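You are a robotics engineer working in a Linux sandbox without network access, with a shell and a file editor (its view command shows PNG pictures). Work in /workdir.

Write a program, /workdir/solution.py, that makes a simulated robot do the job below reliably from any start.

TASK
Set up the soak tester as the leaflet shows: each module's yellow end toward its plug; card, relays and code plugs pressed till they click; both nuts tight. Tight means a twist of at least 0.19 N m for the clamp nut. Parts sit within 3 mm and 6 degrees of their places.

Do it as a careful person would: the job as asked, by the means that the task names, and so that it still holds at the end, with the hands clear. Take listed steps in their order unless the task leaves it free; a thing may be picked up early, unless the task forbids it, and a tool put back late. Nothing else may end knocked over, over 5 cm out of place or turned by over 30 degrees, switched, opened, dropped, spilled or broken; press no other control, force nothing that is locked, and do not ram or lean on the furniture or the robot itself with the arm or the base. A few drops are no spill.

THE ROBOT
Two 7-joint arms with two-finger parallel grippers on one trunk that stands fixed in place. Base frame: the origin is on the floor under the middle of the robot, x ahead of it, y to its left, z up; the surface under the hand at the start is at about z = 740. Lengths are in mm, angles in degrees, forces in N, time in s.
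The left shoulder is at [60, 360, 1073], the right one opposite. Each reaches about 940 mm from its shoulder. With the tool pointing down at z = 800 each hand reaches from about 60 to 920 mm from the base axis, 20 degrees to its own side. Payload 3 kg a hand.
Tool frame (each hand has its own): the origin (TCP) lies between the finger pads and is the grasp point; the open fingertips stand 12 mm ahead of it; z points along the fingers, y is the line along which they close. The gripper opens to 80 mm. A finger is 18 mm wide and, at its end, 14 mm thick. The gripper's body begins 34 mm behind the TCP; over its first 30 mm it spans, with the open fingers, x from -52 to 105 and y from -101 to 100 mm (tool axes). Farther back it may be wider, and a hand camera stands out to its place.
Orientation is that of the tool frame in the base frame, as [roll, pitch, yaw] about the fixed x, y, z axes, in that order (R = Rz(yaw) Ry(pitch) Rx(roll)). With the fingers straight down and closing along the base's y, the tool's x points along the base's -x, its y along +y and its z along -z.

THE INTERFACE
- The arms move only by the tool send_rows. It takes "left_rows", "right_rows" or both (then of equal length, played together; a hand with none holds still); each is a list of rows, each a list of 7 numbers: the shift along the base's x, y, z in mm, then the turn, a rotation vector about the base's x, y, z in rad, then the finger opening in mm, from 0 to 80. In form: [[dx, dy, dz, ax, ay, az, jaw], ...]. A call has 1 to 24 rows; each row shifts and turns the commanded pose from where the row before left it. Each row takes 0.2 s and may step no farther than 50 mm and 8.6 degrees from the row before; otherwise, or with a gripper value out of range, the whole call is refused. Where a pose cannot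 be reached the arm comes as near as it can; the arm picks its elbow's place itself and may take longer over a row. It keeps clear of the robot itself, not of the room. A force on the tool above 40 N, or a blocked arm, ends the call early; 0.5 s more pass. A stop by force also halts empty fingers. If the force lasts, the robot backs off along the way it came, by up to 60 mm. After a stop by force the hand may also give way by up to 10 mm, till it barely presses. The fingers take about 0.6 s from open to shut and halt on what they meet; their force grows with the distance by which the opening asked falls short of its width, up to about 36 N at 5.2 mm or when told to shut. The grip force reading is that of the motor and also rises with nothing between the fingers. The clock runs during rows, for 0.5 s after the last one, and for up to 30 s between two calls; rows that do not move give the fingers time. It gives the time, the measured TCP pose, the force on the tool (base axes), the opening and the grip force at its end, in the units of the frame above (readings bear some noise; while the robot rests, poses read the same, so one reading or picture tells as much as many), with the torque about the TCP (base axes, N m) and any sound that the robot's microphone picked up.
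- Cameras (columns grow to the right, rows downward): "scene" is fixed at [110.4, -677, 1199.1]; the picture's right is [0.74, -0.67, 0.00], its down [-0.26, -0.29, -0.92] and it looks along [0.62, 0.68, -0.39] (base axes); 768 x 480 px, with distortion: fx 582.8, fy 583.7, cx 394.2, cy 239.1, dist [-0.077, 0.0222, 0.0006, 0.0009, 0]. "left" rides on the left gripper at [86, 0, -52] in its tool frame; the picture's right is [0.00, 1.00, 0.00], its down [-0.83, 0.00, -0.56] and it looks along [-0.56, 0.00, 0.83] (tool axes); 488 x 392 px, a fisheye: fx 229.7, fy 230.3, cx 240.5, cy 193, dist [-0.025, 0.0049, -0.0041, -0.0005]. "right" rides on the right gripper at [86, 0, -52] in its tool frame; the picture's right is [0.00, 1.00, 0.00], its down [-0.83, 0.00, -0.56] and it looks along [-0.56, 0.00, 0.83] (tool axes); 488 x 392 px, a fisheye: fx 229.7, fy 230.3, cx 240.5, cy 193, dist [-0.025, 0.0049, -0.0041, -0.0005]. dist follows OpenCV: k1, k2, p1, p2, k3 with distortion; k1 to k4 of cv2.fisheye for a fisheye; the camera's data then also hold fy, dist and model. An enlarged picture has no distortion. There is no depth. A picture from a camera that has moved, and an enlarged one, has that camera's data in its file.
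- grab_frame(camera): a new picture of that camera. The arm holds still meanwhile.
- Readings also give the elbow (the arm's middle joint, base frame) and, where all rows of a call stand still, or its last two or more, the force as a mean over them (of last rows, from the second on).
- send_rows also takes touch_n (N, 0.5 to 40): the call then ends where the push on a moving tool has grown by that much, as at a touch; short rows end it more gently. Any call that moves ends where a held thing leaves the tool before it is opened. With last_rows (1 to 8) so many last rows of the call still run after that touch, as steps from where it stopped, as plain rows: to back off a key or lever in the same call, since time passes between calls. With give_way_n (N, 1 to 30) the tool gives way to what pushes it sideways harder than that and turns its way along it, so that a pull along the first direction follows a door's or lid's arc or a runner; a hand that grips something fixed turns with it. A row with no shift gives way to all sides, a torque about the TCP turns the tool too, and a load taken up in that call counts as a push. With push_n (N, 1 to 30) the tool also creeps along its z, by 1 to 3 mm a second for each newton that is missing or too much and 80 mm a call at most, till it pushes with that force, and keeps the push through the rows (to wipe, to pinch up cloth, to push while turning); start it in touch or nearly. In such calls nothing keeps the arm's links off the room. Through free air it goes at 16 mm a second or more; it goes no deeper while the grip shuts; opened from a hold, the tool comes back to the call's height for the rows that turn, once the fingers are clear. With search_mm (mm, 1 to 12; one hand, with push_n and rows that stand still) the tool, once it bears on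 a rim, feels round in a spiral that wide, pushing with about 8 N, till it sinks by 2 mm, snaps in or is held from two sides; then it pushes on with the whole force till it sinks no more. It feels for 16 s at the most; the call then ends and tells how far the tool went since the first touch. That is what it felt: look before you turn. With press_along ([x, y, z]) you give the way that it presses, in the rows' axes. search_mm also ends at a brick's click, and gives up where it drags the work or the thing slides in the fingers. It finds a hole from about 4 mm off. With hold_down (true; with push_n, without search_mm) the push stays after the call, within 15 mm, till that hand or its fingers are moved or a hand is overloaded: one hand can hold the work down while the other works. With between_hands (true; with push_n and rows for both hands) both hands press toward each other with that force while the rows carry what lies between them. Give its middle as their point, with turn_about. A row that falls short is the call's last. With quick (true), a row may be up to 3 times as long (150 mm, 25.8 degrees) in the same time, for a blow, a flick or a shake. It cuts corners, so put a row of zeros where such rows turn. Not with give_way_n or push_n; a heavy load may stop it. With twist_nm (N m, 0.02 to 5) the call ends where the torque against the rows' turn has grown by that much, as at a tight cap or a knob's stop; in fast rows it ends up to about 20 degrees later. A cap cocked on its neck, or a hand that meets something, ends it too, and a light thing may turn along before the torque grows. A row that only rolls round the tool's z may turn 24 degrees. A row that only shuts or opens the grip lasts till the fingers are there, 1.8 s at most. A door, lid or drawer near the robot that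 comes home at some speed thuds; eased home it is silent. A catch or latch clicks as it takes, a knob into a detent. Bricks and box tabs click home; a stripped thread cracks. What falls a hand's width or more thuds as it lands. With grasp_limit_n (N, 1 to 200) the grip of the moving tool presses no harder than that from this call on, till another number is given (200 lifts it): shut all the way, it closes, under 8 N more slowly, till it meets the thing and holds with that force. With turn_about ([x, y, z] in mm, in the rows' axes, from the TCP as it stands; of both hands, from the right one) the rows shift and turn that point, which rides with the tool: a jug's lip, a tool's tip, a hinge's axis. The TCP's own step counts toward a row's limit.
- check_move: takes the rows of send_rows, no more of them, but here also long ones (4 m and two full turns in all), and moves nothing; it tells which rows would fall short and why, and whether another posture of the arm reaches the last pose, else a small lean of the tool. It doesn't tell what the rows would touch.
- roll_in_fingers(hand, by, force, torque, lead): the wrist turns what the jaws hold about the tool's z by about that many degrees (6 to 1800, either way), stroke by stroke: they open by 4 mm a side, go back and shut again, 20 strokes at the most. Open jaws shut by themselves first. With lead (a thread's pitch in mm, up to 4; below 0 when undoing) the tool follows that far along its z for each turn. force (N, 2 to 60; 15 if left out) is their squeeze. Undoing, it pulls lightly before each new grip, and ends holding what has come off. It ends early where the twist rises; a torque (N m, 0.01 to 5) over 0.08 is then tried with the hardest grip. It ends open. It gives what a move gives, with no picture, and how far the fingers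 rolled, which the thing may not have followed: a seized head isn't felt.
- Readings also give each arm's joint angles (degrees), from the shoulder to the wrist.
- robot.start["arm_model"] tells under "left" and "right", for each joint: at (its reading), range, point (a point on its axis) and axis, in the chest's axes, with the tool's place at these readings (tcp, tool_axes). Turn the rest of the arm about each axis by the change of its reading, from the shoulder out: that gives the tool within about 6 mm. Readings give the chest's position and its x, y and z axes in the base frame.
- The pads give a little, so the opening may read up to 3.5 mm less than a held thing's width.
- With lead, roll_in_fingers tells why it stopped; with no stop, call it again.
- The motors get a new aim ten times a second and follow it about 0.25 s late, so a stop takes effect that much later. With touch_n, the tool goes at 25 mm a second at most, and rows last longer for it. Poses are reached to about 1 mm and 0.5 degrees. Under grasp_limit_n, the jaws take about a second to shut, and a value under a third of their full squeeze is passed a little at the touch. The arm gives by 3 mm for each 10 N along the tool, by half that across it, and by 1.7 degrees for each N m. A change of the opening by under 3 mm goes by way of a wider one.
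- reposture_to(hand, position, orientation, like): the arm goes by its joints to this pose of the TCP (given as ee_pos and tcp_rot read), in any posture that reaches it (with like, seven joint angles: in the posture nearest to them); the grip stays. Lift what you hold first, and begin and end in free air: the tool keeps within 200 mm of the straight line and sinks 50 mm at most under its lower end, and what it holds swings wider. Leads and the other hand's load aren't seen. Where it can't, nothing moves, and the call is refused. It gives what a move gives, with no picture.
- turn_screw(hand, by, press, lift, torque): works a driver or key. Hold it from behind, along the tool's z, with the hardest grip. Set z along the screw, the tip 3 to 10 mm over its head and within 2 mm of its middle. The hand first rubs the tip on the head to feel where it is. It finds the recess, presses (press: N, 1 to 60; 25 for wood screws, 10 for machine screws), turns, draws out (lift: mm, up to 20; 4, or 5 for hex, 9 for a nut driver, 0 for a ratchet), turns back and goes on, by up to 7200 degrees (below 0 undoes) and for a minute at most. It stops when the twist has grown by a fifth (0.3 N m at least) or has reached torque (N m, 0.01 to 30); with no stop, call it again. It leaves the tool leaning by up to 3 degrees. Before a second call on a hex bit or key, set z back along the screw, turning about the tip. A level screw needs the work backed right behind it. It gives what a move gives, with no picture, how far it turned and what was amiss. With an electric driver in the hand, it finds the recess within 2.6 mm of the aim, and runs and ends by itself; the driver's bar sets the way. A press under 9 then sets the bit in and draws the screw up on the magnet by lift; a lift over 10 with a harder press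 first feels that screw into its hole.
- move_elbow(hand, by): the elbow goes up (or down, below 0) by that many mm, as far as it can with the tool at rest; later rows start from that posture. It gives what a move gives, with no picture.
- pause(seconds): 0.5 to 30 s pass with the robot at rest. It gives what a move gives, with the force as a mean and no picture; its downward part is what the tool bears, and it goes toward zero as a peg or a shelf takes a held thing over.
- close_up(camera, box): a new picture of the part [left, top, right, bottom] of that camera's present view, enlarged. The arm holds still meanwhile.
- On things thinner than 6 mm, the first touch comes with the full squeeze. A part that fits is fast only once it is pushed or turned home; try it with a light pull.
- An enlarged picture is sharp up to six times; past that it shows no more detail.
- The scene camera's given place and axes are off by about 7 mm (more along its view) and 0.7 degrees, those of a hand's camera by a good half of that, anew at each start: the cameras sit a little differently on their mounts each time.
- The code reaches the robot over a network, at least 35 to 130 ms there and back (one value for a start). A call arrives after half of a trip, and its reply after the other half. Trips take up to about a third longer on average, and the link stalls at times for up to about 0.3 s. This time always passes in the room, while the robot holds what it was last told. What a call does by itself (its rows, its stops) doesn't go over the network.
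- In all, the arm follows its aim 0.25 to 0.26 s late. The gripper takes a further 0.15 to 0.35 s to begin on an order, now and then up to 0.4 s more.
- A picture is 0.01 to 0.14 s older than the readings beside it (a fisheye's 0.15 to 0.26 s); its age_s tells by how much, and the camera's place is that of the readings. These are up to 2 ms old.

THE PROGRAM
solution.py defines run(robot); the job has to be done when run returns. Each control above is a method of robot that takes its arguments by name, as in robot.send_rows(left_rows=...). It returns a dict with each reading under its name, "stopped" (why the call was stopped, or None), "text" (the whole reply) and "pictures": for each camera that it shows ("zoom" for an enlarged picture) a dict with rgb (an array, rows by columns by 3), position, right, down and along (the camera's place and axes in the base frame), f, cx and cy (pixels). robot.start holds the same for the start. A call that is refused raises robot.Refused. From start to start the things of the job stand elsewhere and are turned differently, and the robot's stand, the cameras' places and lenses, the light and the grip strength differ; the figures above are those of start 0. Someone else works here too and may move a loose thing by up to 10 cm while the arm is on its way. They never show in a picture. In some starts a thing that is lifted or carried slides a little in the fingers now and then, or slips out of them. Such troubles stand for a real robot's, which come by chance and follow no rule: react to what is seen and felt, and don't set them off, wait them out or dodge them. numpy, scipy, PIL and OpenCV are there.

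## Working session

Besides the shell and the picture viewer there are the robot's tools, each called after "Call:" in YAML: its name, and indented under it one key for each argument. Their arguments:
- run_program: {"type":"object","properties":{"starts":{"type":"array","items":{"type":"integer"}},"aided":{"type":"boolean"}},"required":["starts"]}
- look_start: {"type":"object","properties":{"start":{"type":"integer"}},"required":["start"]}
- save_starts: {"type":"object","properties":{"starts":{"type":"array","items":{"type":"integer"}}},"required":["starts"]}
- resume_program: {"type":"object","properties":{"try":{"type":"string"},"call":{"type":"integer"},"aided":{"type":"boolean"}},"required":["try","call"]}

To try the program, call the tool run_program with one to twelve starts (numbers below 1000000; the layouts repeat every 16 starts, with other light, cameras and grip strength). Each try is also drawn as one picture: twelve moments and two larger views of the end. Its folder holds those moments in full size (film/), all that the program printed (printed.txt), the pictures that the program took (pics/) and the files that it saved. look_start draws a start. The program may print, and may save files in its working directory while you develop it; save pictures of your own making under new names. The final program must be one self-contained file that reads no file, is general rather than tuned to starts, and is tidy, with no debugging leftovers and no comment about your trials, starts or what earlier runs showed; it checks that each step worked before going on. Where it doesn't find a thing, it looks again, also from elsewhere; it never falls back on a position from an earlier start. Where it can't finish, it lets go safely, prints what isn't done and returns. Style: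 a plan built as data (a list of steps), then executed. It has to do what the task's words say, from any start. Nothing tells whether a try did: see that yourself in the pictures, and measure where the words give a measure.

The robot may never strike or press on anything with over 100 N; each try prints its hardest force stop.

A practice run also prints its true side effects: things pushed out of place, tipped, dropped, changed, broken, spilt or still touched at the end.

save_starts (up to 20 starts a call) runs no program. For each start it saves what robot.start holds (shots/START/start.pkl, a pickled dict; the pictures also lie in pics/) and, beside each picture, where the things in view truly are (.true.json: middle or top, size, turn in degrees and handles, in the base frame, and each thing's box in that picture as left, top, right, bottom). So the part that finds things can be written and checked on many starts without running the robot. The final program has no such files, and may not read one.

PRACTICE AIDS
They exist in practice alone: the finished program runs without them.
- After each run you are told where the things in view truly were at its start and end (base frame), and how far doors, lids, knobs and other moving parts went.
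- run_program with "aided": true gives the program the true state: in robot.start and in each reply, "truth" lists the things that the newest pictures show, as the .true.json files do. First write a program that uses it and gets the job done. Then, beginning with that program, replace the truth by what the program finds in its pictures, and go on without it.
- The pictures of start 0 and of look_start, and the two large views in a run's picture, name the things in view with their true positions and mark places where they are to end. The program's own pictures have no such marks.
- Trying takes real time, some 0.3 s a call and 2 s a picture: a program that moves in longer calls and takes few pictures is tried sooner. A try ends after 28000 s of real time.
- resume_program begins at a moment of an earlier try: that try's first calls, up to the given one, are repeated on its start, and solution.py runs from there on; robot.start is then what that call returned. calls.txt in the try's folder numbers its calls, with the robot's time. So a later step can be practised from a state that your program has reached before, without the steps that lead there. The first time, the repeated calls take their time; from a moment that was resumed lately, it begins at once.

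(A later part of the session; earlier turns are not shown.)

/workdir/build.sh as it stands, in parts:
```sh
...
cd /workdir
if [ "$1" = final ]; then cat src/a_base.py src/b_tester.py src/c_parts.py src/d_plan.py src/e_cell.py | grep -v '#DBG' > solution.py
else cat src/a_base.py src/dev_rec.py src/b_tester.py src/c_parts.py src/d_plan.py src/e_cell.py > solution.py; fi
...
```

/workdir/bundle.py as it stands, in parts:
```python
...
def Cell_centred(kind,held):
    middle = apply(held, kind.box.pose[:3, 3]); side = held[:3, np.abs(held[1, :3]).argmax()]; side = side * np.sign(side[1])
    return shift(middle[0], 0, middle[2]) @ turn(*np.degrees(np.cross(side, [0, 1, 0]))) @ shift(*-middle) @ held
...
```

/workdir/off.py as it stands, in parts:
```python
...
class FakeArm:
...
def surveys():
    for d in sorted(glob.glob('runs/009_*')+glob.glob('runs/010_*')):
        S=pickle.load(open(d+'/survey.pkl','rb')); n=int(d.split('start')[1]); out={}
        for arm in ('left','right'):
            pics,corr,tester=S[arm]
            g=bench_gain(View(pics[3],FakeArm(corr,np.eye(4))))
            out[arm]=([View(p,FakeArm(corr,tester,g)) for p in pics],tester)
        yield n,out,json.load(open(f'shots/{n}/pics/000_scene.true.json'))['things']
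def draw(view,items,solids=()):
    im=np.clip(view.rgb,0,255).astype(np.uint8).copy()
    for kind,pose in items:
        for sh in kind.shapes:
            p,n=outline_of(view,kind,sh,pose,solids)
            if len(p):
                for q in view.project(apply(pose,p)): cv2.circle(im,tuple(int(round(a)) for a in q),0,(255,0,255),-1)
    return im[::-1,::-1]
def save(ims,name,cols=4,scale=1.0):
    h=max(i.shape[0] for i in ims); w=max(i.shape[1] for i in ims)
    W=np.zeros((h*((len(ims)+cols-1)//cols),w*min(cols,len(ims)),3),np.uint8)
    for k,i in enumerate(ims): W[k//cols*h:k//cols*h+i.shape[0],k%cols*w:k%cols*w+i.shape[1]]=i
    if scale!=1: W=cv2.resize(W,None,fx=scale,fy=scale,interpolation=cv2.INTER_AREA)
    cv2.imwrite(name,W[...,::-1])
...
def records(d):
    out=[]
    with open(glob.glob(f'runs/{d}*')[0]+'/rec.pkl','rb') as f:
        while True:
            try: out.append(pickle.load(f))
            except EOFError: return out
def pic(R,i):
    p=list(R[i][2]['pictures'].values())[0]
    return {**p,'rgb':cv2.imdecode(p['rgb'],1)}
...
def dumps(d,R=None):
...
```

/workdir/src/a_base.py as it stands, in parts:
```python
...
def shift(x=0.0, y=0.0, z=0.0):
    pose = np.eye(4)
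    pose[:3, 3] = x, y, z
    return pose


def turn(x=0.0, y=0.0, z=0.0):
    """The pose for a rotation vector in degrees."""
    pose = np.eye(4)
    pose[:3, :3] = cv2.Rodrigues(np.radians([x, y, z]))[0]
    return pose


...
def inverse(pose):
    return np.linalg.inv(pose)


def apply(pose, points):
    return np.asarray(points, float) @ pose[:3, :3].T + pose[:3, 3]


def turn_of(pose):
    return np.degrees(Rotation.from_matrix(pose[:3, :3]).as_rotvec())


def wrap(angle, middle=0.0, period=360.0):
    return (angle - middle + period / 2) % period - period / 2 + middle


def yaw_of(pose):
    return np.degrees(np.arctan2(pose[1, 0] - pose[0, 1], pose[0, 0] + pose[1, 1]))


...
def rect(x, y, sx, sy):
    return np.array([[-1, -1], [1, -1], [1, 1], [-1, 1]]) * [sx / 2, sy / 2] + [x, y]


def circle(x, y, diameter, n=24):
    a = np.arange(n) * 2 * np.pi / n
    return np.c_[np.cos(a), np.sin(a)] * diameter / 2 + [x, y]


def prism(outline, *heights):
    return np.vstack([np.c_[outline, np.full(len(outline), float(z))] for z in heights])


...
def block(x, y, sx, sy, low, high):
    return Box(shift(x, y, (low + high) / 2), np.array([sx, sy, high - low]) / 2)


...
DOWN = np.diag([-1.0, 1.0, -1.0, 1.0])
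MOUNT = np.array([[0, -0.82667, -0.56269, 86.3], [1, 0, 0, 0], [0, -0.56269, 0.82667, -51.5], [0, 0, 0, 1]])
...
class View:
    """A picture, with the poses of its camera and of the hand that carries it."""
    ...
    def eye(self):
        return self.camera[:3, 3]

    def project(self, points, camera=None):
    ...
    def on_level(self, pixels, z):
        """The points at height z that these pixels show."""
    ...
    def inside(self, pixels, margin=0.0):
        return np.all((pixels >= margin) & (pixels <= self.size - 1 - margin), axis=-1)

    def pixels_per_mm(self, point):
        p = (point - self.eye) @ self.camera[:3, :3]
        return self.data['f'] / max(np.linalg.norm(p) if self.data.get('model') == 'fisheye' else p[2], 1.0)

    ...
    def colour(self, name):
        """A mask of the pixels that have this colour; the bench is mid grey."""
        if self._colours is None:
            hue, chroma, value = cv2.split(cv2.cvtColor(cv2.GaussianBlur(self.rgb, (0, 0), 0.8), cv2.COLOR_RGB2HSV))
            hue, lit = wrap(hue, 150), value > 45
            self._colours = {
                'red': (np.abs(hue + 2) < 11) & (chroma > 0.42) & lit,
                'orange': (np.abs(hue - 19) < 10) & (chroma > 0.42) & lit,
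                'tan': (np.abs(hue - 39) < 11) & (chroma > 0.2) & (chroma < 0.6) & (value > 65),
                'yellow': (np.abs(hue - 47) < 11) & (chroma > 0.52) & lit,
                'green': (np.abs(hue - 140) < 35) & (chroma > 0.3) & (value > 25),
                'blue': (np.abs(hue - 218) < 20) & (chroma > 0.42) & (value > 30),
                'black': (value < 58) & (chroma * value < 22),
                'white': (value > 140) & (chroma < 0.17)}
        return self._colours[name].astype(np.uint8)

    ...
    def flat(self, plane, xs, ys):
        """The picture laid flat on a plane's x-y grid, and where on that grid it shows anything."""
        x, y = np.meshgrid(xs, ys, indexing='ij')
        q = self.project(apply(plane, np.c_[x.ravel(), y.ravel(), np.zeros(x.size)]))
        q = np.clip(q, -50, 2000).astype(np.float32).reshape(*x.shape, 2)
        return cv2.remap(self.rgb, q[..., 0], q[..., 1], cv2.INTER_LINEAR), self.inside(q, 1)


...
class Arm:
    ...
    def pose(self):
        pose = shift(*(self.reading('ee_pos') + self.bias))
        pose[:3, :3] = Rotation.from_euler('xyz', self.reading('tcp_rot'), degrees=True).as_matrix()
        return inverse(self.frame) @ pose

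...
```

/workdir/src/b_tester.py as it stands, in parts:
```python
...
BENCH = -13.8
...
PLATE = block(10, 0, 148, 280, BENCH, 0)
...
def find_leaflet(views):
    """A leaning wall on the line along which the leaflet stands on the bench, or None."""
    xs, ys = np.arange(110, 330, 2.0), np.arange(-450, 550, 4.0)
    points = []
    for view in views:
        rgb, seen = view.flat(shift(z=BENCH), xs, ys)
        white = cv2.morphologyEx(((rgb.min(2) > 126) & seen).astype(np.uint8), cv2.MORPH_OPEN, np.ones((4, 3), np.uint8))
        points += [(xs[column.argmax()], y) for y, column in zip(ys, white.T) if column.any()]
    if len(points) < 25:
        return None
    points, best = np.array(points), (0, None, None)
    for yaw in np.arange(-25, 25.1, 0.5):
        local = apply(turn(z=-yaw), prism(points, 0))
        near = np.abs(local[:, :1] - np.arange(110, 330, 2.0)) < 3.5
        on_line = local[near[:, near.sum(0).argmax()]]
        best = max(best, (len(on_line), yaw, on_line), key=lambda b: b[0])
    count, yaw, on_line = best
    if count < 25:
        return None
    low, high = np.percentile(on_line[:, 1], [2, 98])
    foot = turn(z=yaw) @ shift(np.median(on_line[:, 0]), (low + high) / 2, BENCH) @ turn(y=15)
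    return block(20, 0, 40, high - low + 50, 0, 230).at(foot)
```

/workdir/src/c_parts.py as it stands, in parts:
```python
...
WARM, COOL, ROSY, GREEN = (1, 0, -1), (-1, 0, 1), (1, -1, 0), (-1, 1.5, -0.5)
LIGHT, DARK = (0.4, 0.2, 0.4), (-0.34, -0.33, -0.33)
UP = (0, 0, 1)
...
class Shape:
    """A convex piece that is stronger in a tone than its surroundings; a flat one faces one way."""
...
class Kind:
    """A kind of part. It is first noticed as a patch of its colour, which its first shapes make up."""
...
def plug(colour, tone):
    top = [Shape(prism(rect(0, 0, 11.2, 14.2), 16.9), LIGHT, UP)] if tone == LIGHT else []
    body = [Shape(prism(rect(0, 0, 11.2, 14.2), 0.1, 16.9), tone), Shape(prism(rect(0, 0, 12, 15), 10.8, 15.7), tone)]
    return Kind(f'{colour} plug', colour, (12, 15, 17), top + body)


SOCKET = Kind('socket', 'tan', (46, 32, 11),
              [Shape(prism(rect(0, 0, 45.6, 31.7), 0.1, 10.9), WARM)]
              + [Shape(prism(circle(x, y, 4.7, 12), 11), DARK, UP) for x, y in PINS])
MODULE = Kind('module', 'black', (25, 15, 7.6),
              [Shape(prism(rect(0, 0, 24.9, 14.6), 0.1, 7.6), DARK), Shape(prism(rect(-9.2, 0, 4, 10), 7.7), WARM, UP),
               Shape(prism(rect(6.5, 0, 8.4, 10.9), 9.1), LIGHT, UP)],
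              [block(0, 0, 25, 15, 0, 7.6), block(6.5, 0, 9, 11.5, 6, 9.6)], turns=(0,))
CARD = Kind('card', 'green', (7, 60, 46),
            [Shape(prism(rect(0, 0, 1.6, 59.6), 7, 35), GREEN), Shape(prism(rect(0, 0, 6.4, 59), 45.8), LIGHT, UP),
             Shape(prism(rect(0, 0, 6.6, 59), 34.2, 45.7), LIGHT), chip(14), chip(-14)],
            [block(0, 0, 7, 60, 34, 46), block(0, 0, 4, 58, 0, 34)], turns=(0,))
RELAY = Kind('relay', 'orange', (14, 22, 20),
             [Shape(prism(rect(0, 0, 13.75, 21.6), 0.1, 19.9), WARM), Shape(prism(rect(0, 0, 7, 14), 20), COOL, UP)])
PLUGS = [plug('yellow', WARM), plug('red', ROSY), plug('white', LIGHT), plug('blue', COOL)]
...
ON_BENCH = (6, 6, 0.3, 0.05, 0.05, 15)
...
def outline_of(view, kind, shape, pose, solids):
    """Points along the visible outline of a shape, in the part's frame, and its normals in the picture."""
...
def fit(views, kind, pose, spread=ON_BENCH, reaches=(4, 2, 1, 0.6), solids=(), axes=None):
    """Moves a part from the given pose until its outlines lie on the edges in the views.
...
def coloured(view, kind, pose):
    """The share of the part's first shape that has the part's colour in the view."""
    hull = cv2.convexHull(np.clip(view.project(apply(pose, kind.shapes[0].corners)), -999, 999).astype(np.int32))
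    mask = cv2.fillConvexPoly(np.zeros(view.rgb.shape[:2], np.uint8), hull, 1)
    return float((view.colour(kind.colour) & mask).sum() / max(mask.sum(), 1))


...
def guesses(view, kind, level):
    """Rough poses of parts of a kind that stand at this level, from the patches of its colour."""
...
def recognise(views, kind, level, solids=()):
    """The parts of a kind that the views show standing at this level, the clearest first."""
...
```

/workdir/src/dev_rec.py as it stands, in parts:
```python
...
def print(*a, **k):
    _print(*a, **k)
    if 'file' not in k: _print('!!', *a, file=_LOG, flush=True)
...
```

```bash
cd /workdir && sed 's/  */ /g' runs/012*/log.txt | grep -v '^ seen [12]' | cut -c1-190 | tail -n +151; tail -5 runs/012*/printed.txt; cat > t.py <<'E'
from off import *
rowsall=[]
for d in ('011','012'):
  R=records(d)
  cmd={a:None for a in ('left','right')}; seg=0; last={}
  for i,(name,kw,r) in enumerate(R):
    if name!='send_rows': continue
    a='left' if 'left_rows' in kw else 'right'
    rows=np.array(kw[a+'_rows']); p=np.array(r[a+'_ee_pos']); dd=rows[:,:3].sum(0)
    if cmd[a] is None or r['stopped'] or np.linalg.norm(r[a+'_wrist_force'])>2.5: cmd[a]=p.copy(); seg+=1; last[a]=None; continue
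    cmd[a]=cmd[a]+dd; e=p-cmd[a]
    if last[a] is not None: rowsall.append(np.r_[dd,e-last[a][0],last[a][1],last[a][2], len(rows),'touch_n' in kw, np.abs(rows[-1,:3]).sum()==0])
    last[a]=(e,dd,e-last[a][0] if last[a] is not None else np.zeros(3))
A=np.array(rowsall); n=np.linalg.norm(A[:,:3],axis=1)
for lo,hi in ((-1,0.001),(0.001,2.5),(2.5,5),(5,12),(12,40),(40,999)):
    m=(n>lo)&(n<=hi); print(lo,hi,m.sum(),'rms d err',np.sqrt((A[m,3:6]**2).mean(0)),'mean',A[m,3:6].mean(0),'corr prev',[round(np.corrcoef(A[m,3+k],A[m,9+k])[0,1],2) for k in range(3)],'corr move',[round(np.corrcoef(A[m,3+k],A[m,k])[0,1],2) for k in range(3)] if hi>0.01 else '')
E
python t.py
```

```text
 press 30 2.17 
!! white plug: no click was heard
TROUBLE call 543 [-39.58 -23.62 16.93] 
    arm.move(*(b for a, b in zip(stops, stops[1:]) if gap(a, b) > 0.1 or b is goal), step=25 if load else 40, jaw=jaw)
    ~~~~~~~~^^^^^^^^^^^^^^^^^^^^^^^^^^^^^^^^^^^^^^^^^^^^^^^^^^^^^^^^^^^^^^^^^^^^^^^^^^^^^^^^^^^^^^^^^^^^^^^^^^^^^^^^^^
  File "solution.py", line 362, in move
    raise Trouble(f'the {self.name} arm was stopped: {stopped}')
<run_path>.Trouble: the right arm was stopped: stopped in row 15 (right hand): the held thing left the tool; the commanded pose is now the measured one
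-1 0.001 74 rms d err [0.1  0.12 0.16] mean [ 0.01  0.02 -0.01] corr prev [np.float64(-0.08), np.float64(-0.0), np.float64(-0.16)] corr move 
0.001 2.5 46 rms d err [0.44 0.37 0.38] mean [-0.02 -0.04  0.11] corr prev [np.float64(-0.39), np.float64(-0.23), np.float64(-0.39)] corr move [np.float64(0.05), np.float64(0.27), np.float64(0.2)]
2.5 5 27 rms d err [0.52 0.41 0.43] mean [ 0.05 -0.06  0.07] corr prev [np.float64(-0.35), np.float64(-0.4), np.float64(-0.46)] corr move [np.float64(0.26), np.float64(0.34), np.float64(0.11)]
5 12 33 rms d err [0.33 0.37 0.54] mean [ 0.02 -0.03 -0.12] corr prev [np.float64(-0.41), np.float64(-0.42), np.float64(-0.22)] corr move [np.float64(0.04), np.float64(0.3), np.float64(-0.19)]
12 40 78 rms d err [0.48 0.38 1.82] mean [-0.05  0.03 -0.47] corr prev [np.float64(-0.29), np.float64(-0.25), np.float64(-0.03)] corr move [np.float64(0.06), np.float64(0.19), np.float64(-0.41)]
40 999 149 rms d err [0.7  0.62 0.58] mean [-0.02  0.01  0.04] corr prev [np.float64(-0.45), np.float64(-0.4), np.float64(-0.05)] corr move [np.float64(-0.04), np.float64(-0.11), np.float64(-0.05)]
```

```bash
cd /workdir && cat > t.py <<'E'
from off import *
R=records('012')
for i in (356,363,364,365,366,367,  433,434,435,436,437,438):
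    name,kw,r=R[i]
    a='right'
    print(i,name,{k:(np.array(v)[:,:3].sum(0),len(v)) if 'rows' in k else v for k,v in kw.items()}, r.get(a+'_ee_pos'), r.get(a+'_wrist_force'), r.get(a+'_width'), r['stopped'], r.get('heard'), r['time'])
print(R[364][2]['text']); print(R[356][2]['text'])
for i in range(536,len(R)):
    name,kw,r=R[i]
    print(i,name,{k:(np.array(v)[:,:3].sum(0),len(v)) if 'rows' in k else v for k,v in kw.items()}, r.get(a+'_ee_pos'), r.get(a+'_wrist_force'), r.get(a+'_width'), r['stopped'], r.get('heard'), r['time'])
E
python t.py | cut -c1-260
```

```text
356 send_rows {'right_rows': (array([ -0. ,  -0. , -10.3]), 11), 'touch_n': 10} [819.3, -26.3, 781.0] [-0.3, -1.3, -1.6] 21.3 stopped in row 3 (right hand): the force on the tool changed by as much as was asked; the commanded pose now lies on the row's line, a
363 send_rows {'right_rows': (array([-0.9 , -0.58, -1.85]), 4)} [818.6, -27.0, 781.8] [-0.9, 0.2, 0.9] 21.3 None None 658.3
364 send_rows {'right_rows': (array([ -0. ,  -0. , -10.3]), 11), 'touch_n': 10} [819.6, -26.1, 777.0] [0.6, -0.5, 6.6] 21.3 None None 661.1
365 send_rows {'right_rows': (array([-0.  , -0.  , -9.45]), 10), 'touch_n': 15} [819.4, -26.2, 773.8] [-8.1, -3.3, 17.6] 21.3 None snap 663.7
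366 send_rows {'right_rows': (array([0., 0., 0.]), 5)} [819.5, -26.1, 773.0] [0.5, 0.0, 0.2] 26.3 None None 666.1
367 send_rows {'right_rows': (array([ 0.02,  0.02, 38.  ]), 7)} [818.5, -26.7, 801.0] [0.1, -0.2, 0.7] 26.3 None None 668.1
433 send_rows {'right_rows': (array([-2.43, -0.32,  1.22]), 4)} [740.4, 21.0, 778.4] [-0.3, -0.1, -0.1] 14.2 None None 774.7
434 send_rows {'right_rows': (array([-0.33,  0.38, -1.68]), 3)} [739.8, 21.3, 777.1] [-0.8, -0.1, -0.4] 14.2 None None 775.9
435 send_rows {'right_rows': (array([ -0. ,  -0. , -10.3]), 11), 'touch_n': 10} [740.0, 21.8, 770.9] [-0.9, 0.1, 6.4] 14.2 None None 778.7
436 send_rows {'right_rows': (array([-0.  , -0.  , -8.45]), 9), 'touch_n': 15} [740.1, 22.3, 771.3] [-2.7, -1.0, 2.0] 14.2 stopped in row 8 (right hand): the force on the tool changed by as much as was asked; the commanded pose now lies on the row's line, as f
437 send_rows {'right_rows': (array([ -0.  ,  -0.01, -11.66]), 12), 'touch_n': 22} [739.9, 21.7, 771.3] [-1.8, 1.5, 2.8] 14.2 stopped in row 12 (right hand): the force on the tool changed by as much as was asked; the commanded pose now lies on the row's line, 
438 send_rows {'right_rows': (array([ -0.01,  -0.01, -14.85]), 15), 'touch_n': 30} [740.2, 22.3, 771.2] [-4.7, -1.3, 3.4] 14.2 stopped in row 15 (right hand): the force on the tool changed by as much as was asked; the commanded pose now lies on the row's line,
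time: 661.1
left_ee_pos: [479.2, 470.9, 1020.5]
left_tcp_rot: [179.7, 0.3, -179.8]
left_wrist_force: [0.5, -1.0, -0.4]
left_wrist_torque: [0.02, 0.02, 0.0]
left_width: 18.9
left_grasp_force: 0.0
left_joint angles: [12.7, -18.0, -27.0, 144.1, -10.5, 52.2, -6.6]
left_elbow: [42.4, 403.6, 1397.2]
right_ee_pos: [819.6, -26.1, 777.0]
right_tcp_rot: [180.0, 16.5, 179.6]
right_wrist_force: [0.6, -0.5, 6.6]
right_wrist_torque: [-0.01, -0.03, 0.03]
right_width: 21.3
right_grasp_force: 36.3
right_joint angles: [15.7, 72.8, 17.1, 51.0, -31.4, 44.9, 39.2]
right_elbow: [365.7, -246.6, 1088.4]
right joints allow a turn about the tool's z of: [90.0, -250.0]
chest position: [-0.3, 0.0, 1073.0]
chest axes: [[1.0, 0.0, 0.0002], [0.0, 1.0, 0.0], [-0.0002, 0.0, 1.0]]
time: 647.5
left_ee_pos: [479.3, 470.9, 1020.4]
left_tcp_rot: [179.7, 0.3, -179.8]
left_wrist_force: [0.4, -0.6, -0.1]
left_wrist_torque: [0.0, -0.03, 0.01]
left_width: 18.9
left_grasp_force: 0.0
left_joint angles: [12.8, -18.0, -27.0, 144.1, -10.5, 52.2, -6.6]
left_elbow: [42.4, 403.6, 1397.2]
right_ee_pos: [819.3, -26.3, 781.0]
right_tcp_rot: [-179.9, 16.2, 179.7]
right_wrist_force: [-0.3, -1.3, -1.6]
right_wrist_torque: [-0.01, 0.0, 0.01]
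right_width: 21.3
right_grasp_force: 35.5
right_joint angles: [15.5, 72.5, 17.6, 50.9, -31.6, 45.7, 39.0]
right_elbow: [366.7, -249.8, 1092.9]
right joints allow a turn about the tool's z of: [90.0, -250.0]
chest position: [-0.1, 0.0, 1073.0]
chest axes: [[1.0, 0.0, 0.0], [0.0, 1.0, 0.0], [0.0, 0.0, 1.0]]
stopped in row 3 (right hand): the force on the tool changed by as much as was asked; the commanded pose now lies on the row's line, as far along as the tool got
536 send_rows {'right_rows': (array([ -0. ,  -0. , -10.3]), 11), 'touch_n': 10} [744.8, -73.0, 777.6] [0.4, 0.2, 1.7] 14.2 stopped in row 9 (right hand): the force on the tool changed by as much as was asked; the commanded pose now lies on the row's line, as f
537 send_rows {'right_rows': (array([0.  , 0.  , 0.98]), 3)} [743.7, -73.8, 777.7] [0.5, -0.7, 0.9] 14.2 None None 952.3
538 send_rows {'right_rows': (array([-2.84,  0.02,  1.1 ]), 4)} [740.7, -74.0, 779.3] [-0.2, 0.3, -0.2] 14.2 None None 953.7
539 send_rows {'right_rows': (array([ 0.16,  0.22, -2.1 ]), 4)} [740.7, -74.1, 776.7] [0.0, -0.4, 0.5] 14.2 None None 955.1
540 send_rows {'right_rows': (array([ -0. ,  -0. , -10.3]), 11), 'touch_n': 10} [740.3, -73.9, 772.0] [-1.8, -1.2, 2.2] 14.2 stopped in row 11 (right hand): the force on the tool changed by as much as was asked; the commanded pose now lies on the row's line, a
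541 send_rows {'right_rows': (array([-0.  , -0.  , -9.09]), 10), 'touch_n': 15} [740.6, -73.8, 771.8] [-5.0, -1.5, 3.5] 14.2 stopped in row 8 (right hand): the force on the tool changed by as much as was asked; the commanded pose now lies on the row's line, as
542 send_rows {'right_rows': (array([ -0.  ,  -0.01, -11.71]), 12), 'touch_n': 22} [740.4, -73.8, 771.7] [-3.7, -2.3, 4.2] 14.2 stopped in row 12 (right hand): the force on the tool changed by as much as was asked; the commanded pose now lies on the row's line
543 send_rows {'right_rows': (array([ -0.01,  -0.01, -14.79]), 15), 'touch_n': 30} [740.6, -73.6, 771.1] [-17.1, -7.1, 29.3] 14.2 None None 967.1
544 send_rows {'right_rows': (array([ 0.  ,  0.01, 11.7 ]), 5)} [740.6, -73.7, 771.4] [-9.2, -3.8, 10.7] 14.2 None None 968.7
545 send_rows {'right_rows': (array([-102.44, -345.36,   -7.06]), 21)} [666.6, -327.3, 778.9] [0.0, -2.0, 0.1] 0.0 stopped in row 15 (right hand): the held thing left the tool; the commanded pose is now the measured one None 972.7
```

```bash
cd /workdir && python - <<'E'
import re
s=open('src/c_parts.py').read()
s=s.replace("""    top = [Shape(prism(rect(0, 0, 11.2, 14.2), 16.9), LIGHT, UP)] if tone == LIGHT else []
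    body = [Shape(prism(rect(0, 0, 11.2, 14.2), 0.1, 16.9), tone), Shape(prism(rect(0, 0, 12, 15), 10.8, 15.7), tone)]
""","""    top = [Shape(prism(rect(0, 0, 11.1, 14.5), 16.95), LIGHT, UP)] if tone == LIGHT else []
    body = [Shape(prism(rect(0, 0, 11.1, 14.5), 0.1, 16.95), tone),
            Shape(prism(rect(0, 0, 11.8, 15.2), 10.8, 15.6), tone)]
""")
s=s.replace("""[Shape(prism(rect(0, 0, 45.6, 31.7), 0.1, 10.9), WARM)]
              + [Shape(prism(circle(x, y, 4.7, 12), 11), DARK, UP)""","""[Shape(prism(rect(0, 0, 45.85, 31.85), 0.1, 10.9), WARM)]
              + [Shape(prism(circle(x, y, 4.8, 12), 10.9), DARK, UP)""")
s=s.replace("""[Shape(prism(rect(0, 0, 24.9, 14.6), 0.1, 7.6), DARK), Shape(prism(rect(-9.2, 0, 4, 10), 7.7), WARM, UP),
               Shape(prism(rect(6.5, 0, 8.4, 10.9), 9.1), LIGHT, UP)],""","""[Shape(prism(rect(0, 0, 25.1, 14.6), 0.1, 7.0), DARK), Shape(prism(rect(-9.2, 0, 4, 10), 7.4), WARM, UP),
               Shape(prism(rect(6.3, 0, 8.7, 10.75), 8.9), LIGHT, UP)],""")
s=s.replace("rect(0, 0, 13.75, 21.6), 0.1, 19.9), WARM), Shape(prism(rect(0, 0, 7, 14), 20)","rect(0, 0, 13.75, 21.75), 0.1, 19.7), WARM), Shape(prism(rect(0, 0, 7.1, 14.1), 20)")
open('src/c_parts.py','w').write(s)
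E
python bundle.py module,plug 012; cat > t.py <<'E'
from off import *
D=dumps('012')
ims=[]
for tag,k,vs,p in D:
    if tag=='take' and k is MODULE and len(ims)<8:
        f=fit(vs[:3],k,p,(6,6,1,.15,.15,15),(1.5,.8,.5,.4)); print(f.pose[:3,3],f.share)
        for v in vs[:4]:
            im=draw(v,[(k,f.pose)]); ims.append(cv2.resize(im,(440,440)))
save(ims,'/tmp/a.png',4)
E
python t.py
```

```text
module 5 med 0.064 z [-14.6 -14.8 -14.4 -14.4 -13.8] dx [ 0.1 -0.1  0.1  0.  -0.1]
    0 centre [0. 0.] size [25.36 14.65] z 0.1 6.86
    1 centre [-9.14  0.  ] size [ 4.05 10.06] z 7.62 7.62
    2 centre [6.36 0.  ] size [ 8.79 10.75] z 9.11 9.11
yellow plug 3 med 0.067 z [-13.9 -13.8 -14.1] dx [ 0.  -0.   0.2]
    0 centre [0. 0.] size [11.08 14.66] z 0.1 16.99
    1 centre [0. 0.] size [11.8  15.33] z 10.79 15.6
[-97.13 399.94 -14.64] 0.9848866498740554
[-159.87  329.04  -14.67] 0.9824561403508771
```

View /tmp/a.png

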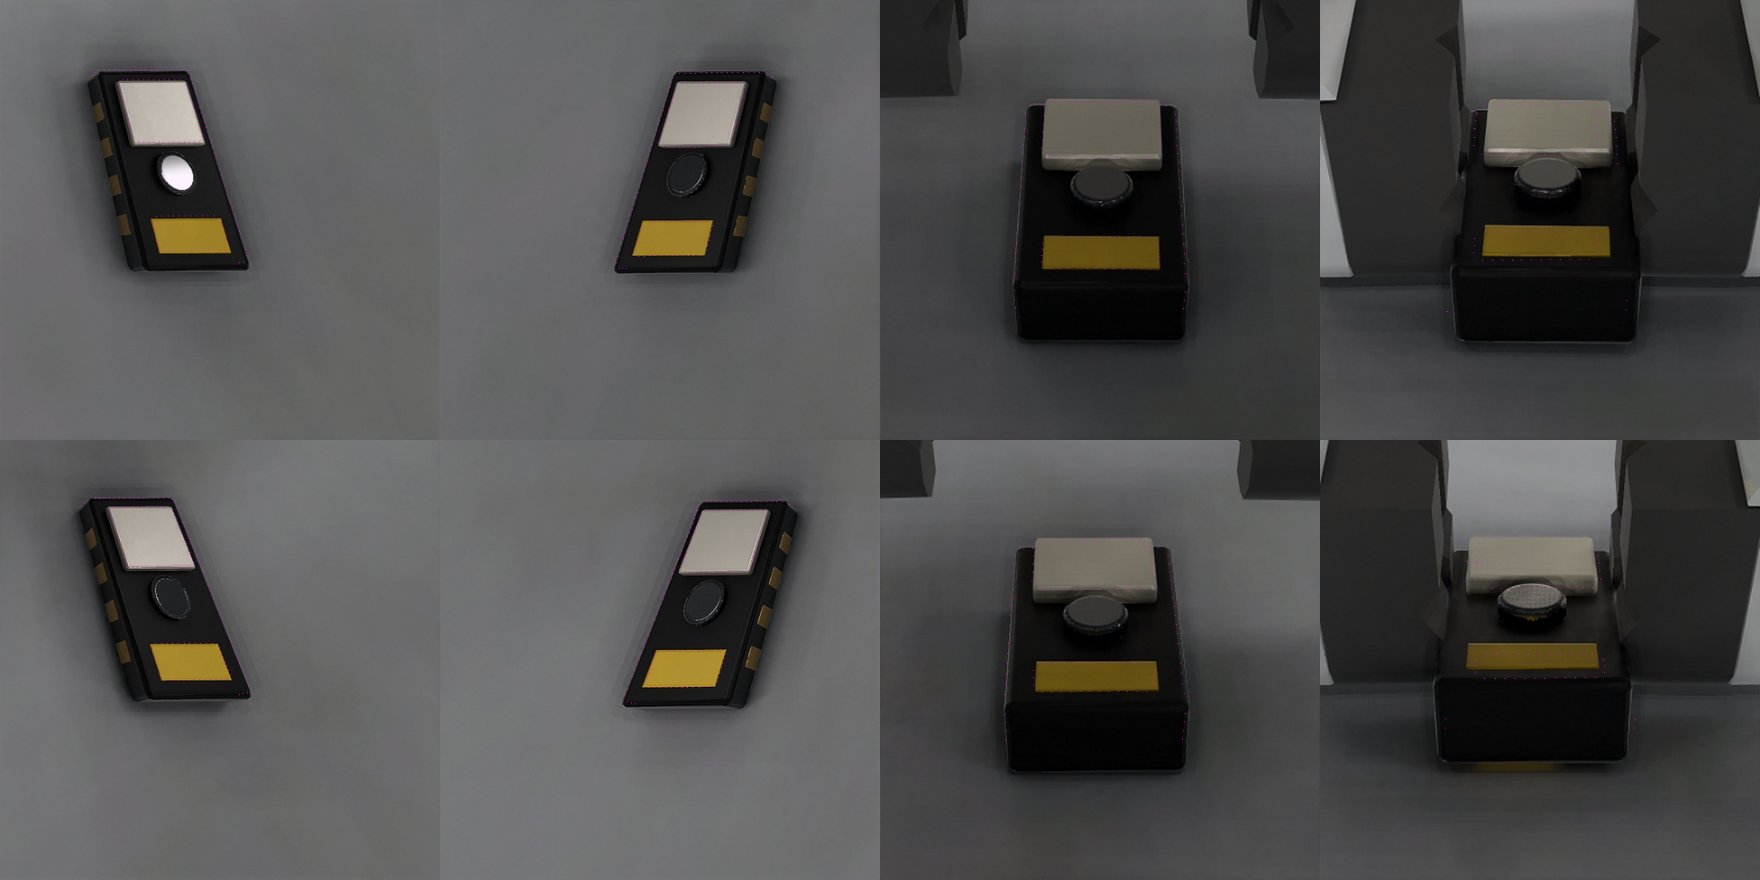

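```bash
cd /workdir && python - <<'E'
s=open('src/c_parts.py').read()
s=s.replace("""[Shape(prism(rect(0, 0, 25.1, 14.6), 0.1, 7.0), DARK), Shape(prism(rect(-9.2, 0, 4, 10), 7.4), WARM, UP),
               Shape(prism(rect(6.3, 0, 8.7, 10.75), 8.9), LIGHT, UP)],""","""[Shape(prism(rect(0, 0, 25.2, 14.65), 0.1, 6.5), DARK), Shape(prism(rect(-9.1, 0, 4, 10), 7.1), WARM, UP),
               Shape(prism(rect(6.4, 0, 8.8, 10.75), 8.6), LIGHT, UP)],""").replace("Kind('module', 'black', (25, 15, 7.6)","Kind('module', 'black', (25, 15, 7)").replace("[block(0, 0, 25, 15, 0, 7.6), block(6.5, 0, 9, 11.5, 6, 9.6)]","[block(0, 0, 25, 15, 0, 7), block(6.5, 0, 9, 11.5, 6, 9)]")
open('src/c_parts.py','w').write(s)
E
cat > t.py <<'E'
from off import *
from bundle import Cell_centred
D=dumps('012')
def look(view,k,held,spread):
    axes=shift(*apply(view.tool@held,k.box.pose[:3,3]))@turn(z=yaw_of(view.tool@DOWN))
    f=fit([view],k,view.tool@held,spread,(3,1.5,.8,.5),(),axes)
    return f,(inverse(axes)@f.pose@inverse(view.tool@held)@axes)
for n,(tag,k,vs,p) in enumerate(D):
    if tag=='take' and D[n+1][0]=='hand':
        f=fit(vs[:3],k,p,(6,6,1,.15,.15,15) if k is not CARD else (6,6,1,3,3,15),(1.5,.8,.5,.4))
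        held=Cell_centred(k,inverse(vs[3].tool)@f.pose); h=D[n+1][2][0]
        S=(0.02,0.5,2,0.3,0.02,0.5)
        f3,d3=look(vs[2],k,inverse(vs[2].tool)@f.pose,S)
        a,da=look(vs[3],k,held,S); b,db=look(h,k,held,S); c,dc=look(h,k,held,(2,.5,2,.3,6,.5))
        print(f'{k.name:12s}',round(f.pose[2,3],1),'v3 %.2f'%d3[2,3],'grip',da[1:3,3],round(a.share,2),'air',db[1:3,3],round(b.share,2),'free',dc[:3,3],turn_of(dc)[1].round(1),round(c.share,2))
E
python t.py
```

```text
socket       -14.1 v3 -0.02 grip [0.12 0.07] 1.0 air [0.1  0.03] 1.0 free [-0.2   0.1   0.14] 0.1 1.0
socket       -14.3 v3 -0.01 grip [0.12 0.51] 1.0 air [0.11 0.45] 1.0 free [0.02 0.11 0.4 ] -0.2 1.0
socket       -13.8 v3 0.04 grip [0.29 0.08] 1.0 air [0.28 0.02] 0.92 free [-0.43  0.31  0.27] 0.1 0.92
socket       -14.1 v3 0.04 grip [0.11 0.12] 1.0 air [ 0.13 -1.22] 0.96 free [-0.11  0.13 -1.17] -0.3 0.99
socket       -13.7 v3 -0.06 grip [0.28 0.2 ] 0.99 air [0.28 0.14] 0.74 free [-0.05  0.28  0.18] -0.0 0.74
module       -14.2 v3 0.02 grip [0.19 0.28] 0.99 air [0.2  0.26] 0.99 free [-1.33  0.18  1.05] 0.5 1.0
module       -14.3 v3 0.05 grip [0.13 0.85] 1.0 air [0.13 0.63] 0.97 free [-0.88  0.12  1.15] -0.3 0.97
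module       -14.0 v3 0.08 grip [0.14 0.66] 0.97 air [0.16 0.49] 0.98 free [-0.99  0.16  1.57] -4.2 0.77
module       -14.1 v3 0.05 grip [0.19 0.11] 1.0 air [0.19 0.03] 1.0 free [-0.55  0.19  0.48] -0.1 1.0
module       -13.5 v3 -0.05 grip [0.33 0.4 ] 1.0 air [0.34 0.32] 1.0 free [-0.34  0.33  0.63] -0.3 1.0
card         -7.9 v3 0.31 grip [0.01 0.1 ] 0.75 air [-0.02  0.11] 0.76 free [-0.75 -0.09  0.18] 1.5 0.78
relay        -13.7 v3 -0.01 grip [0.34 0.75] 0.83 air [0.34 0.63] 0.98 free [-0.09  0.34  0.65] -0.4 0.98
relay        -13.4 v3 -0.01 grip [0.34 0.38] 1.0 air [0.31 0.33] 1.0 free [0.52 0.31 0.15] -1.1 1.0
relay        -13.7 v3 -0.00 grip [0.41 0.44] 0.88 air [0.41 0.46] 1.0 free [-0.11  0.41  0.48] -1.2 1.0
relay        -13.7 v3 0.02 grip [0.3  0.03] 1.0 air [ 0.29 -0.01] 1.0 free [ 0.05  0.29 -0.05] -0.9 1.0
yellow plug  -13.9 v3 -0.04 grip [-0.01  0.49] 1.0 air [-0.    0.39] 0.67 free [-0.6  -0.    0.85] -1.2 0.66
yellow plug  -14.0 v3 -0.10 grip [-0.    0.39] 1.0 air [-0.    0.36] 0.97 free [-0.79  0.    0.89] -0.2 0.97
red plug     -14.1 v3 0.28 grip [-0.02  0.02] 1.0 air [-0.06  0.05] 0.97 free [-1.03  0.15  0.81] 6.0 1.0
white plug   -13.7 v3 -0.02 grip [0.13 0.21] 0.65 air [ 0.09 -0.  ] 0.58 free [-2.95  0.21  1.88] -9.4 0.86
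```

```bash
cd /workdir && cat > t.py <<'E'
from off import *
from bundle import Cell_centred
D=dumps('012')
ims=[]
for n,(tag,k,vs,p) in enumerate(D):
    if tag=='take' and k.name in('white plug','card'):
        f=fit(vs[:3],k,p,(6,6,1,.15,.15,15) if k is not CARD else (6,6,1,3,3,15),(1.5,.8,.5,.4))
        held=Cell_centred(k,inverse(vs[3].tool)@f.pose); h=D[n+1][2][0]
        for v,q in [(v,f.pose) for v in vs[:3]]+[(vs[3],vs[3].tool@held),(h,h.tool@held)]:
            im=draw(v,[]).copy()[::-1,::-1].copy(); s=400/im.shape[0]; im=cv2.resize(im,(400,400),interpolation=cv2.INTER_AREA)
            for sh in k.shapes:
                pts,_=outline_of(v,k,sh,q,[])
                for a in (v.project(apply(q,pts))*s if len(pts) else []): cv2.circle(im,tuple(int(round(b)) for b in a),0,(255,0,255),-1)
            ims.append(im[::-1,::-1])
save(ims,'/tmp/a.png',5)
E
python t.py
```

```text
(no output)
```

View /tmp/a.png

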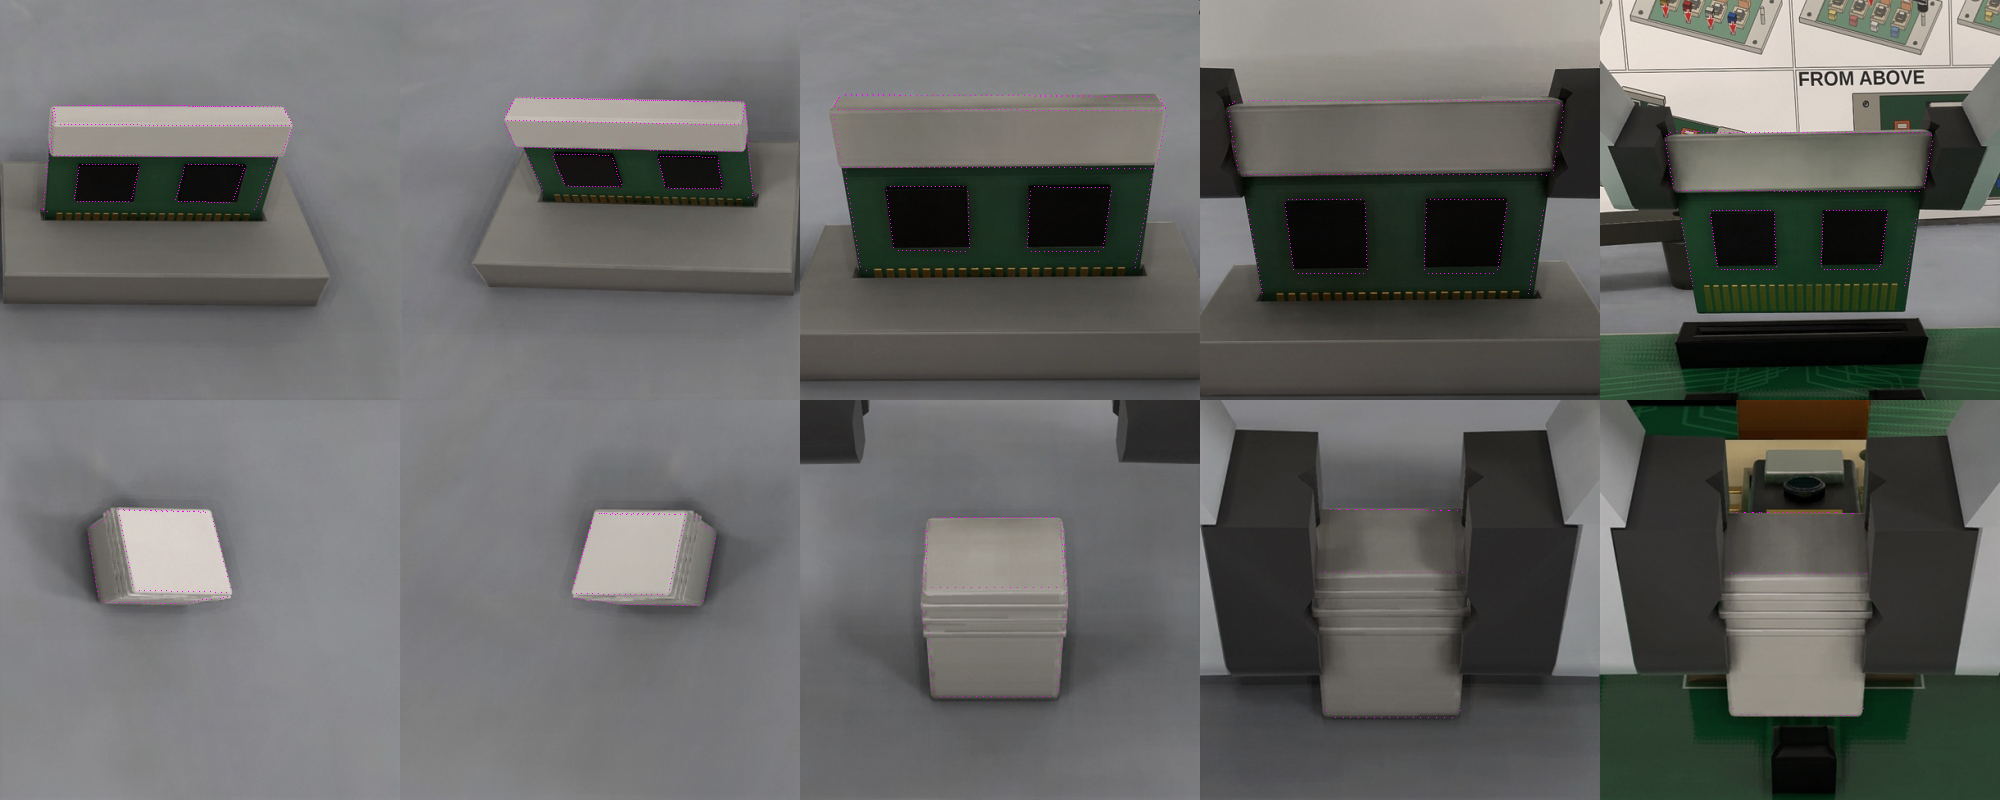

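```bash
cd /workdir && cat > t.py <<'E'
from off import *
R=records('012'); D=dumps('012',R)
v=[vs[0] for t,k,vs,p in D if vs[0].arm=='right'][0]
given=v.given  # base frame
frame=given@inverse(v.tool@MOUNT); corr=inverse(v.tool@MOUNT)@v.camera
A=FakeArm(corr,frame,v.gain if hasattr(v,'gain') else 1)
idx=[i for i in range(45,62) if R[i][0]=='close_up' and R[i][1]['camera']=='right']
vs=[View(pic(R,i),A) for i in idx]
k=PLUGS[2]
for w in vs:
    for g in guesses(w,k,BENCH):
        r=fit([w],k,g,ON_BENCH,(5,3,1.5)); f=fit(vs,k,r.pose,ON_BENCH,(3,1.5,1)); print(g[:2,3],r.share,f.pose[:2,3],f.share,coloured(w,k,f.pose))
ims=[]
for w in vs:
    q=w.project([-144,-371,0])[0].astype(int)
    if w.inside(q,30):
        c=w.rgb[q[1]-30:q[1]+30,q[0]-30:q[0]+30]; print(c[30,30],c[2,2],w.pixels_per_mm(np.array([-144,-371,0])))
        ims+= [cv2.resize(np.clip(c,0,255).astype(np.uint8),(300,300)), cv2.resize(np.dstack([w.colour('white')[q[1]-30:q[1]+30,q[0]-30:q[0]+30]*255]*3),(300,300))]
save(ims,'/tmp/a.png',4)
E
python t.py
```

```text
[ 120.78 -302.65] 0.3230769230769231 [ 122.34 -305.07] 0.4152542372881356 0.5416666666666666
[241.49 233.75 227.17] [157.73 157.27 161.94] 1.3463209057256251
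```

View /tmp/a.png

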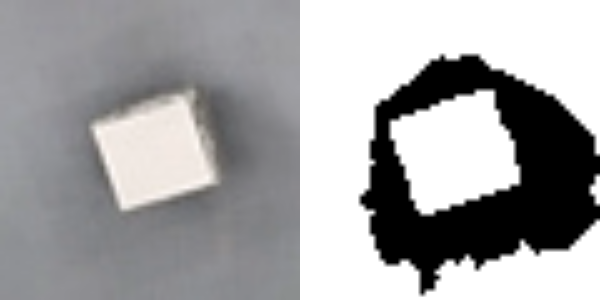

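```bash
cd /workdir && cat > t.py <<'E'
from off import *
R=records('012'); D=dumps('012',R)
for a in ('left','right'):
    v=[vs[0] for t,k,vs,p in D if vs[0].arm==a][0]
    frame=v.given@inverse(v.tool@MOUNT); corr=inverse(v.tool@MOUNT)@v.camera
    A=FakeArm(corr,frame,v.gain); print(a,v.gain)
    for i in range(0,62):
        if R[i][0] in('close_up','grab_frame') and R[i][1]['camera']==a:
            w=View(pic(R,i),A); rgb,seen=w.flat(shift(z=BENCH),np.arange(-230,120,10.),np.arange(-500,500,10.))
            out=[]
            for j in range(0,100,10):
                s=seen[:17,j:j+10]; out.append(int(np.median(rgb[:17,j:j+10][s][:,1])) if s.sum()>20 else 0)
            print(i,R[i][0][:5],w.tool[:3,3].round(),out)
E
python t.py
```

```text
left [0.99 0.96 1.01]
4 grab_ [-101.  161.  226.] [0, 125, 124, 117, 108, 105, 108, 106, 107, 113]
5 grab_ [-101.  161.  226.] [0, 118, 117, 110, 101, 98, 101, 100, 101, 106]
7 close [-26.  34.  86.] [0, 0, 0, 0, 0, 0, 0, 0, 0, 0]
9 close [-45.  28.  76.] [0, 0, 0, 0, 0, 0, 0, 0, 0, 0]
11 close [-31.  53.  77.] [0, 0, 0, 0, 0, 0, 0, 0, 0, 0]
13 close [-11.  41.  84.] [0, 0, 0, 0, 0, 0, 0, 0, 0, 0]
15 close [-46.  38.  85.] [0, 0, 0, 0, 0, 0, 0, 0, 0, 0]
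17 close [-23.  18.  83.] [0, 0, 0, 0, 0, 0, 0, 0, 0, 0]
19 close [-25.  34.  85.] [0, 0, 0, 0, 0, 0, 0, 0, 0, 0]
56 grab_ [-100.  130.  227.] [0, 109, 109, 102, 95, 91, 92, 91, 94, 99]
57 close [-100.  130.  227.] [0, 0, 0, 0, 119, 117, 121, 122, 123, 0]
58 close [-100.  131.  227.] [0, 0, 0, 0, 0, 104, 96, 105, 0, 0]
60 grab_ [-100.  329.  228.] [0, 0, 0, 111, 108, 106, 107, 104, 102, 101]
61 close [-100.  329.  227.] [0, 0, 0, 0, 0, 0, 128, 127, 121, 129]
right [1.09 1.08 1.12]
26 grab_ [-100.  -60.  225.] [112, 115, 114, 109, 106, 106, 113, 113, 113, 110]
27 grab_ [-100.  -60.  225.] [120, 124, 123, 118, 115, 114, 121, 122, 122, 120]
29 close [ -0. -29.  85.] [0, 0, 0, 0, 0, 0, 0, 0, 0, 0]
31 close [-39. -31.  74.] [0, 0, 0, 0, 0, 0, 0, 0, 0, 0]
33 close [-24. -56.  77.] [0, 0, 0, 0, 0, 0, 0, 0, 0, 0]
35 close [  1. -43.  84.] [0, 0, 0, 0, 0, 0, 0, 0, 0, 0]
37 close [  2. -27.  85.] [0, 0, 0, 0, 0, 0, 0, 0, 0, 0]
39 close [-16. -20.  82.] [0, 0, 0, 0, 0, 0, 0, 0, 0, 0]
41 close [  2. -31.  84.] [0, 0, 0, 0, 0, 0, 0, 0, 0, 0]
47 grab_ [-101. -130.  225.] [124, 124, 123, 118, 119, 121, 126, 125, 123, 121]
48 close [-101. -130.  225.] [0, 156, 152, 149, 154, 153, 0, 0, 0, 0]
49 close [-101. -130.  225.] [0, 0, 137, 127, 130, 0, 0, 0, 0, 0]
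51 grab_ [ -99. -329.  226.] [102, 103, 105, 107, 106, 107, 102, 99, 0, 0]
52 close [ -99. -329.  226.] [144, 149, 155, 154, 0, 0, 0, 0, 0, 0]
53 close [ -99. -329.  226.] [130, 129, 136, 0, 0, 0, 0, 0, 0, 0]
```

```bash
cd /workdir && python - <<'E'
s=open('src/a_base.py').read()
s=s.replace("""            hue, lit = wrap(hue, 150), value > 45
""","""            hue, lit = wrap(hue, 150), value > 45
            cell = max(1.0, 4 * self.pixels_per_mm(self.on_level(self.size / 2, 0)[0]))
            coarse = cv2.resize(np.minimum(value, 255).astype(np.uint8), None, fx=1 / cell, fy=1 / cell)
            around = cv2.resize(cv2.medianBlur(coarse, 15), value.shape[::-1])
""").replace("'white': (value > 140) & (chroma < 0.17)}","'white': (value > 1.22 * around) & (chroma < 0.17)}")
open('src/a_base.py','w').write(s)
s=open('src/b_tester.py').read()
s=s.replace("""        rgb, seen = view.flat(shift(z=BENCH), xs, ys)
        white = cv2.morphologyEx(((rgb.min(2) > 126) & seen).astype(np.uint8), cv2.MORPH_OPEN, np.ones((4, 3), np.uint8))
""","""        bench, seen = view.flat(shift(z=BENCH), xs - 200, ys)
        grey = np.median(bench[seen])
        rgb, seen = view.flat(shift(z=BENCH), xs, ys)
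        white = ((rgb.min(2) > 1.25 * grey) & seen).astype(np.uint8)
        white = cv2.morphologyEx(white, cv2.MORPH_OPEN, np.ones((4, 3), np.uint8))
""")
open('src/b_tester.py','w').write(s)
E
cat > t.py <<'E'
from off import *
ims=[]
for n,out,T in surveys():
    wide=[v for a in out for v in out[a][0] if v.data.get('model')=='fisheye']
    b=find_leaflet(wide)
    zo={a:[v for v in out[a][0] if v.data.get('model')!='fisheye'] for a in out}
    w=[f for a in zo for f in recognise(zo[a],PLUGS[2],BENCH,[PLATE])]
    print(n,len(wide),b and (b.pose[:3,3],b.half[1]*2-50,round(yaw_of(b.pose))),[(f.pose[:2,3],round(f.share,2)) for f in w])
    v=max(wide,key=lambda v:-abs(v.eye[1]-b.pose[1,3]))
    foot=b.pose@shift(-20,0,-115)@turn(y=0)
    rgb,seen=v.flat(foot,np.arange(0,1.),np.arange(0,1.))
    P=foot@shift(0,0,115)@turn(y=90)
    rgb,seen=v.flat(P,np.arange(-115,125,.75),np.arange(230,-230,-.75))
    ims.append(np.clip(rgb*seen[...,None],0,255).astype(np.uint8))
save(ims,'/tmp/a.png',3)
E
python t.py
```

```text
0 4 (array([291.51,  -7.09,  92.11]), np.float64(442.87492019300487), 4) [(array([-145.21, -369.9 ]), 0.82)]
1 4 (array([241.48, -80.28,  92.11]), np.float64(568.6657646644355), 6) [(array([-161.64, -296.97]), 0.75)]
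10 4 (array([ 238.51, -199.39,   92.11]), np.float64(472.0055245411605), -8) [(array([-126.73, -257.58]), 0.89)]
12 4 (array([ 286.19, -131.98,   92.11]), np.float64(431.8968119917424), 10) [(array([-157.7 , -357.59]), 0.88)]
15 4 (array([272.97, -17.86,  92.11]), np.float64(478.7624867166129), 2) [(array([-181.71, -265.21]), 0.91)]
2 4 (array([281.5 , -36.9 ,  92.11]), np.float64(401.5439097028957), 6) [(array([ -62.34, -322.33]), 0.72)]
3 4 (array([296.95, 109.12,  92.11]), np.float64(445.99448770995565), -8) [(array([-187.69, -240.95]), 0.87)]
4 4 (array([272.01, -67.92,  92.11]), np.float64(412.32099155223005), 14) [(array([-159.13, -297.22]), 0.68)]
5 4 (array([ 252.29, -110.05,   92.11]), np.float64(505.8824158863613), -7) [(array([  62.21, -397.  ]), 0.82)]
6 4 (array([270.67,  55.99,  92.11]), np.float64(413.7217089709196), 1) [(array([-145.04, -329.9 ]), 0.88)]
7 4 (array([221.55, -20.77,  92.11]), np.float64(767.3835897339808), -6) [(array([ -65.04, -282.82]), 0.76)]
9 4 (array([238.31, -91.07,  92.11]), np.float64(434.9234687300632), 2) [(array([-175.81, -221.28]), 0.83)]
```

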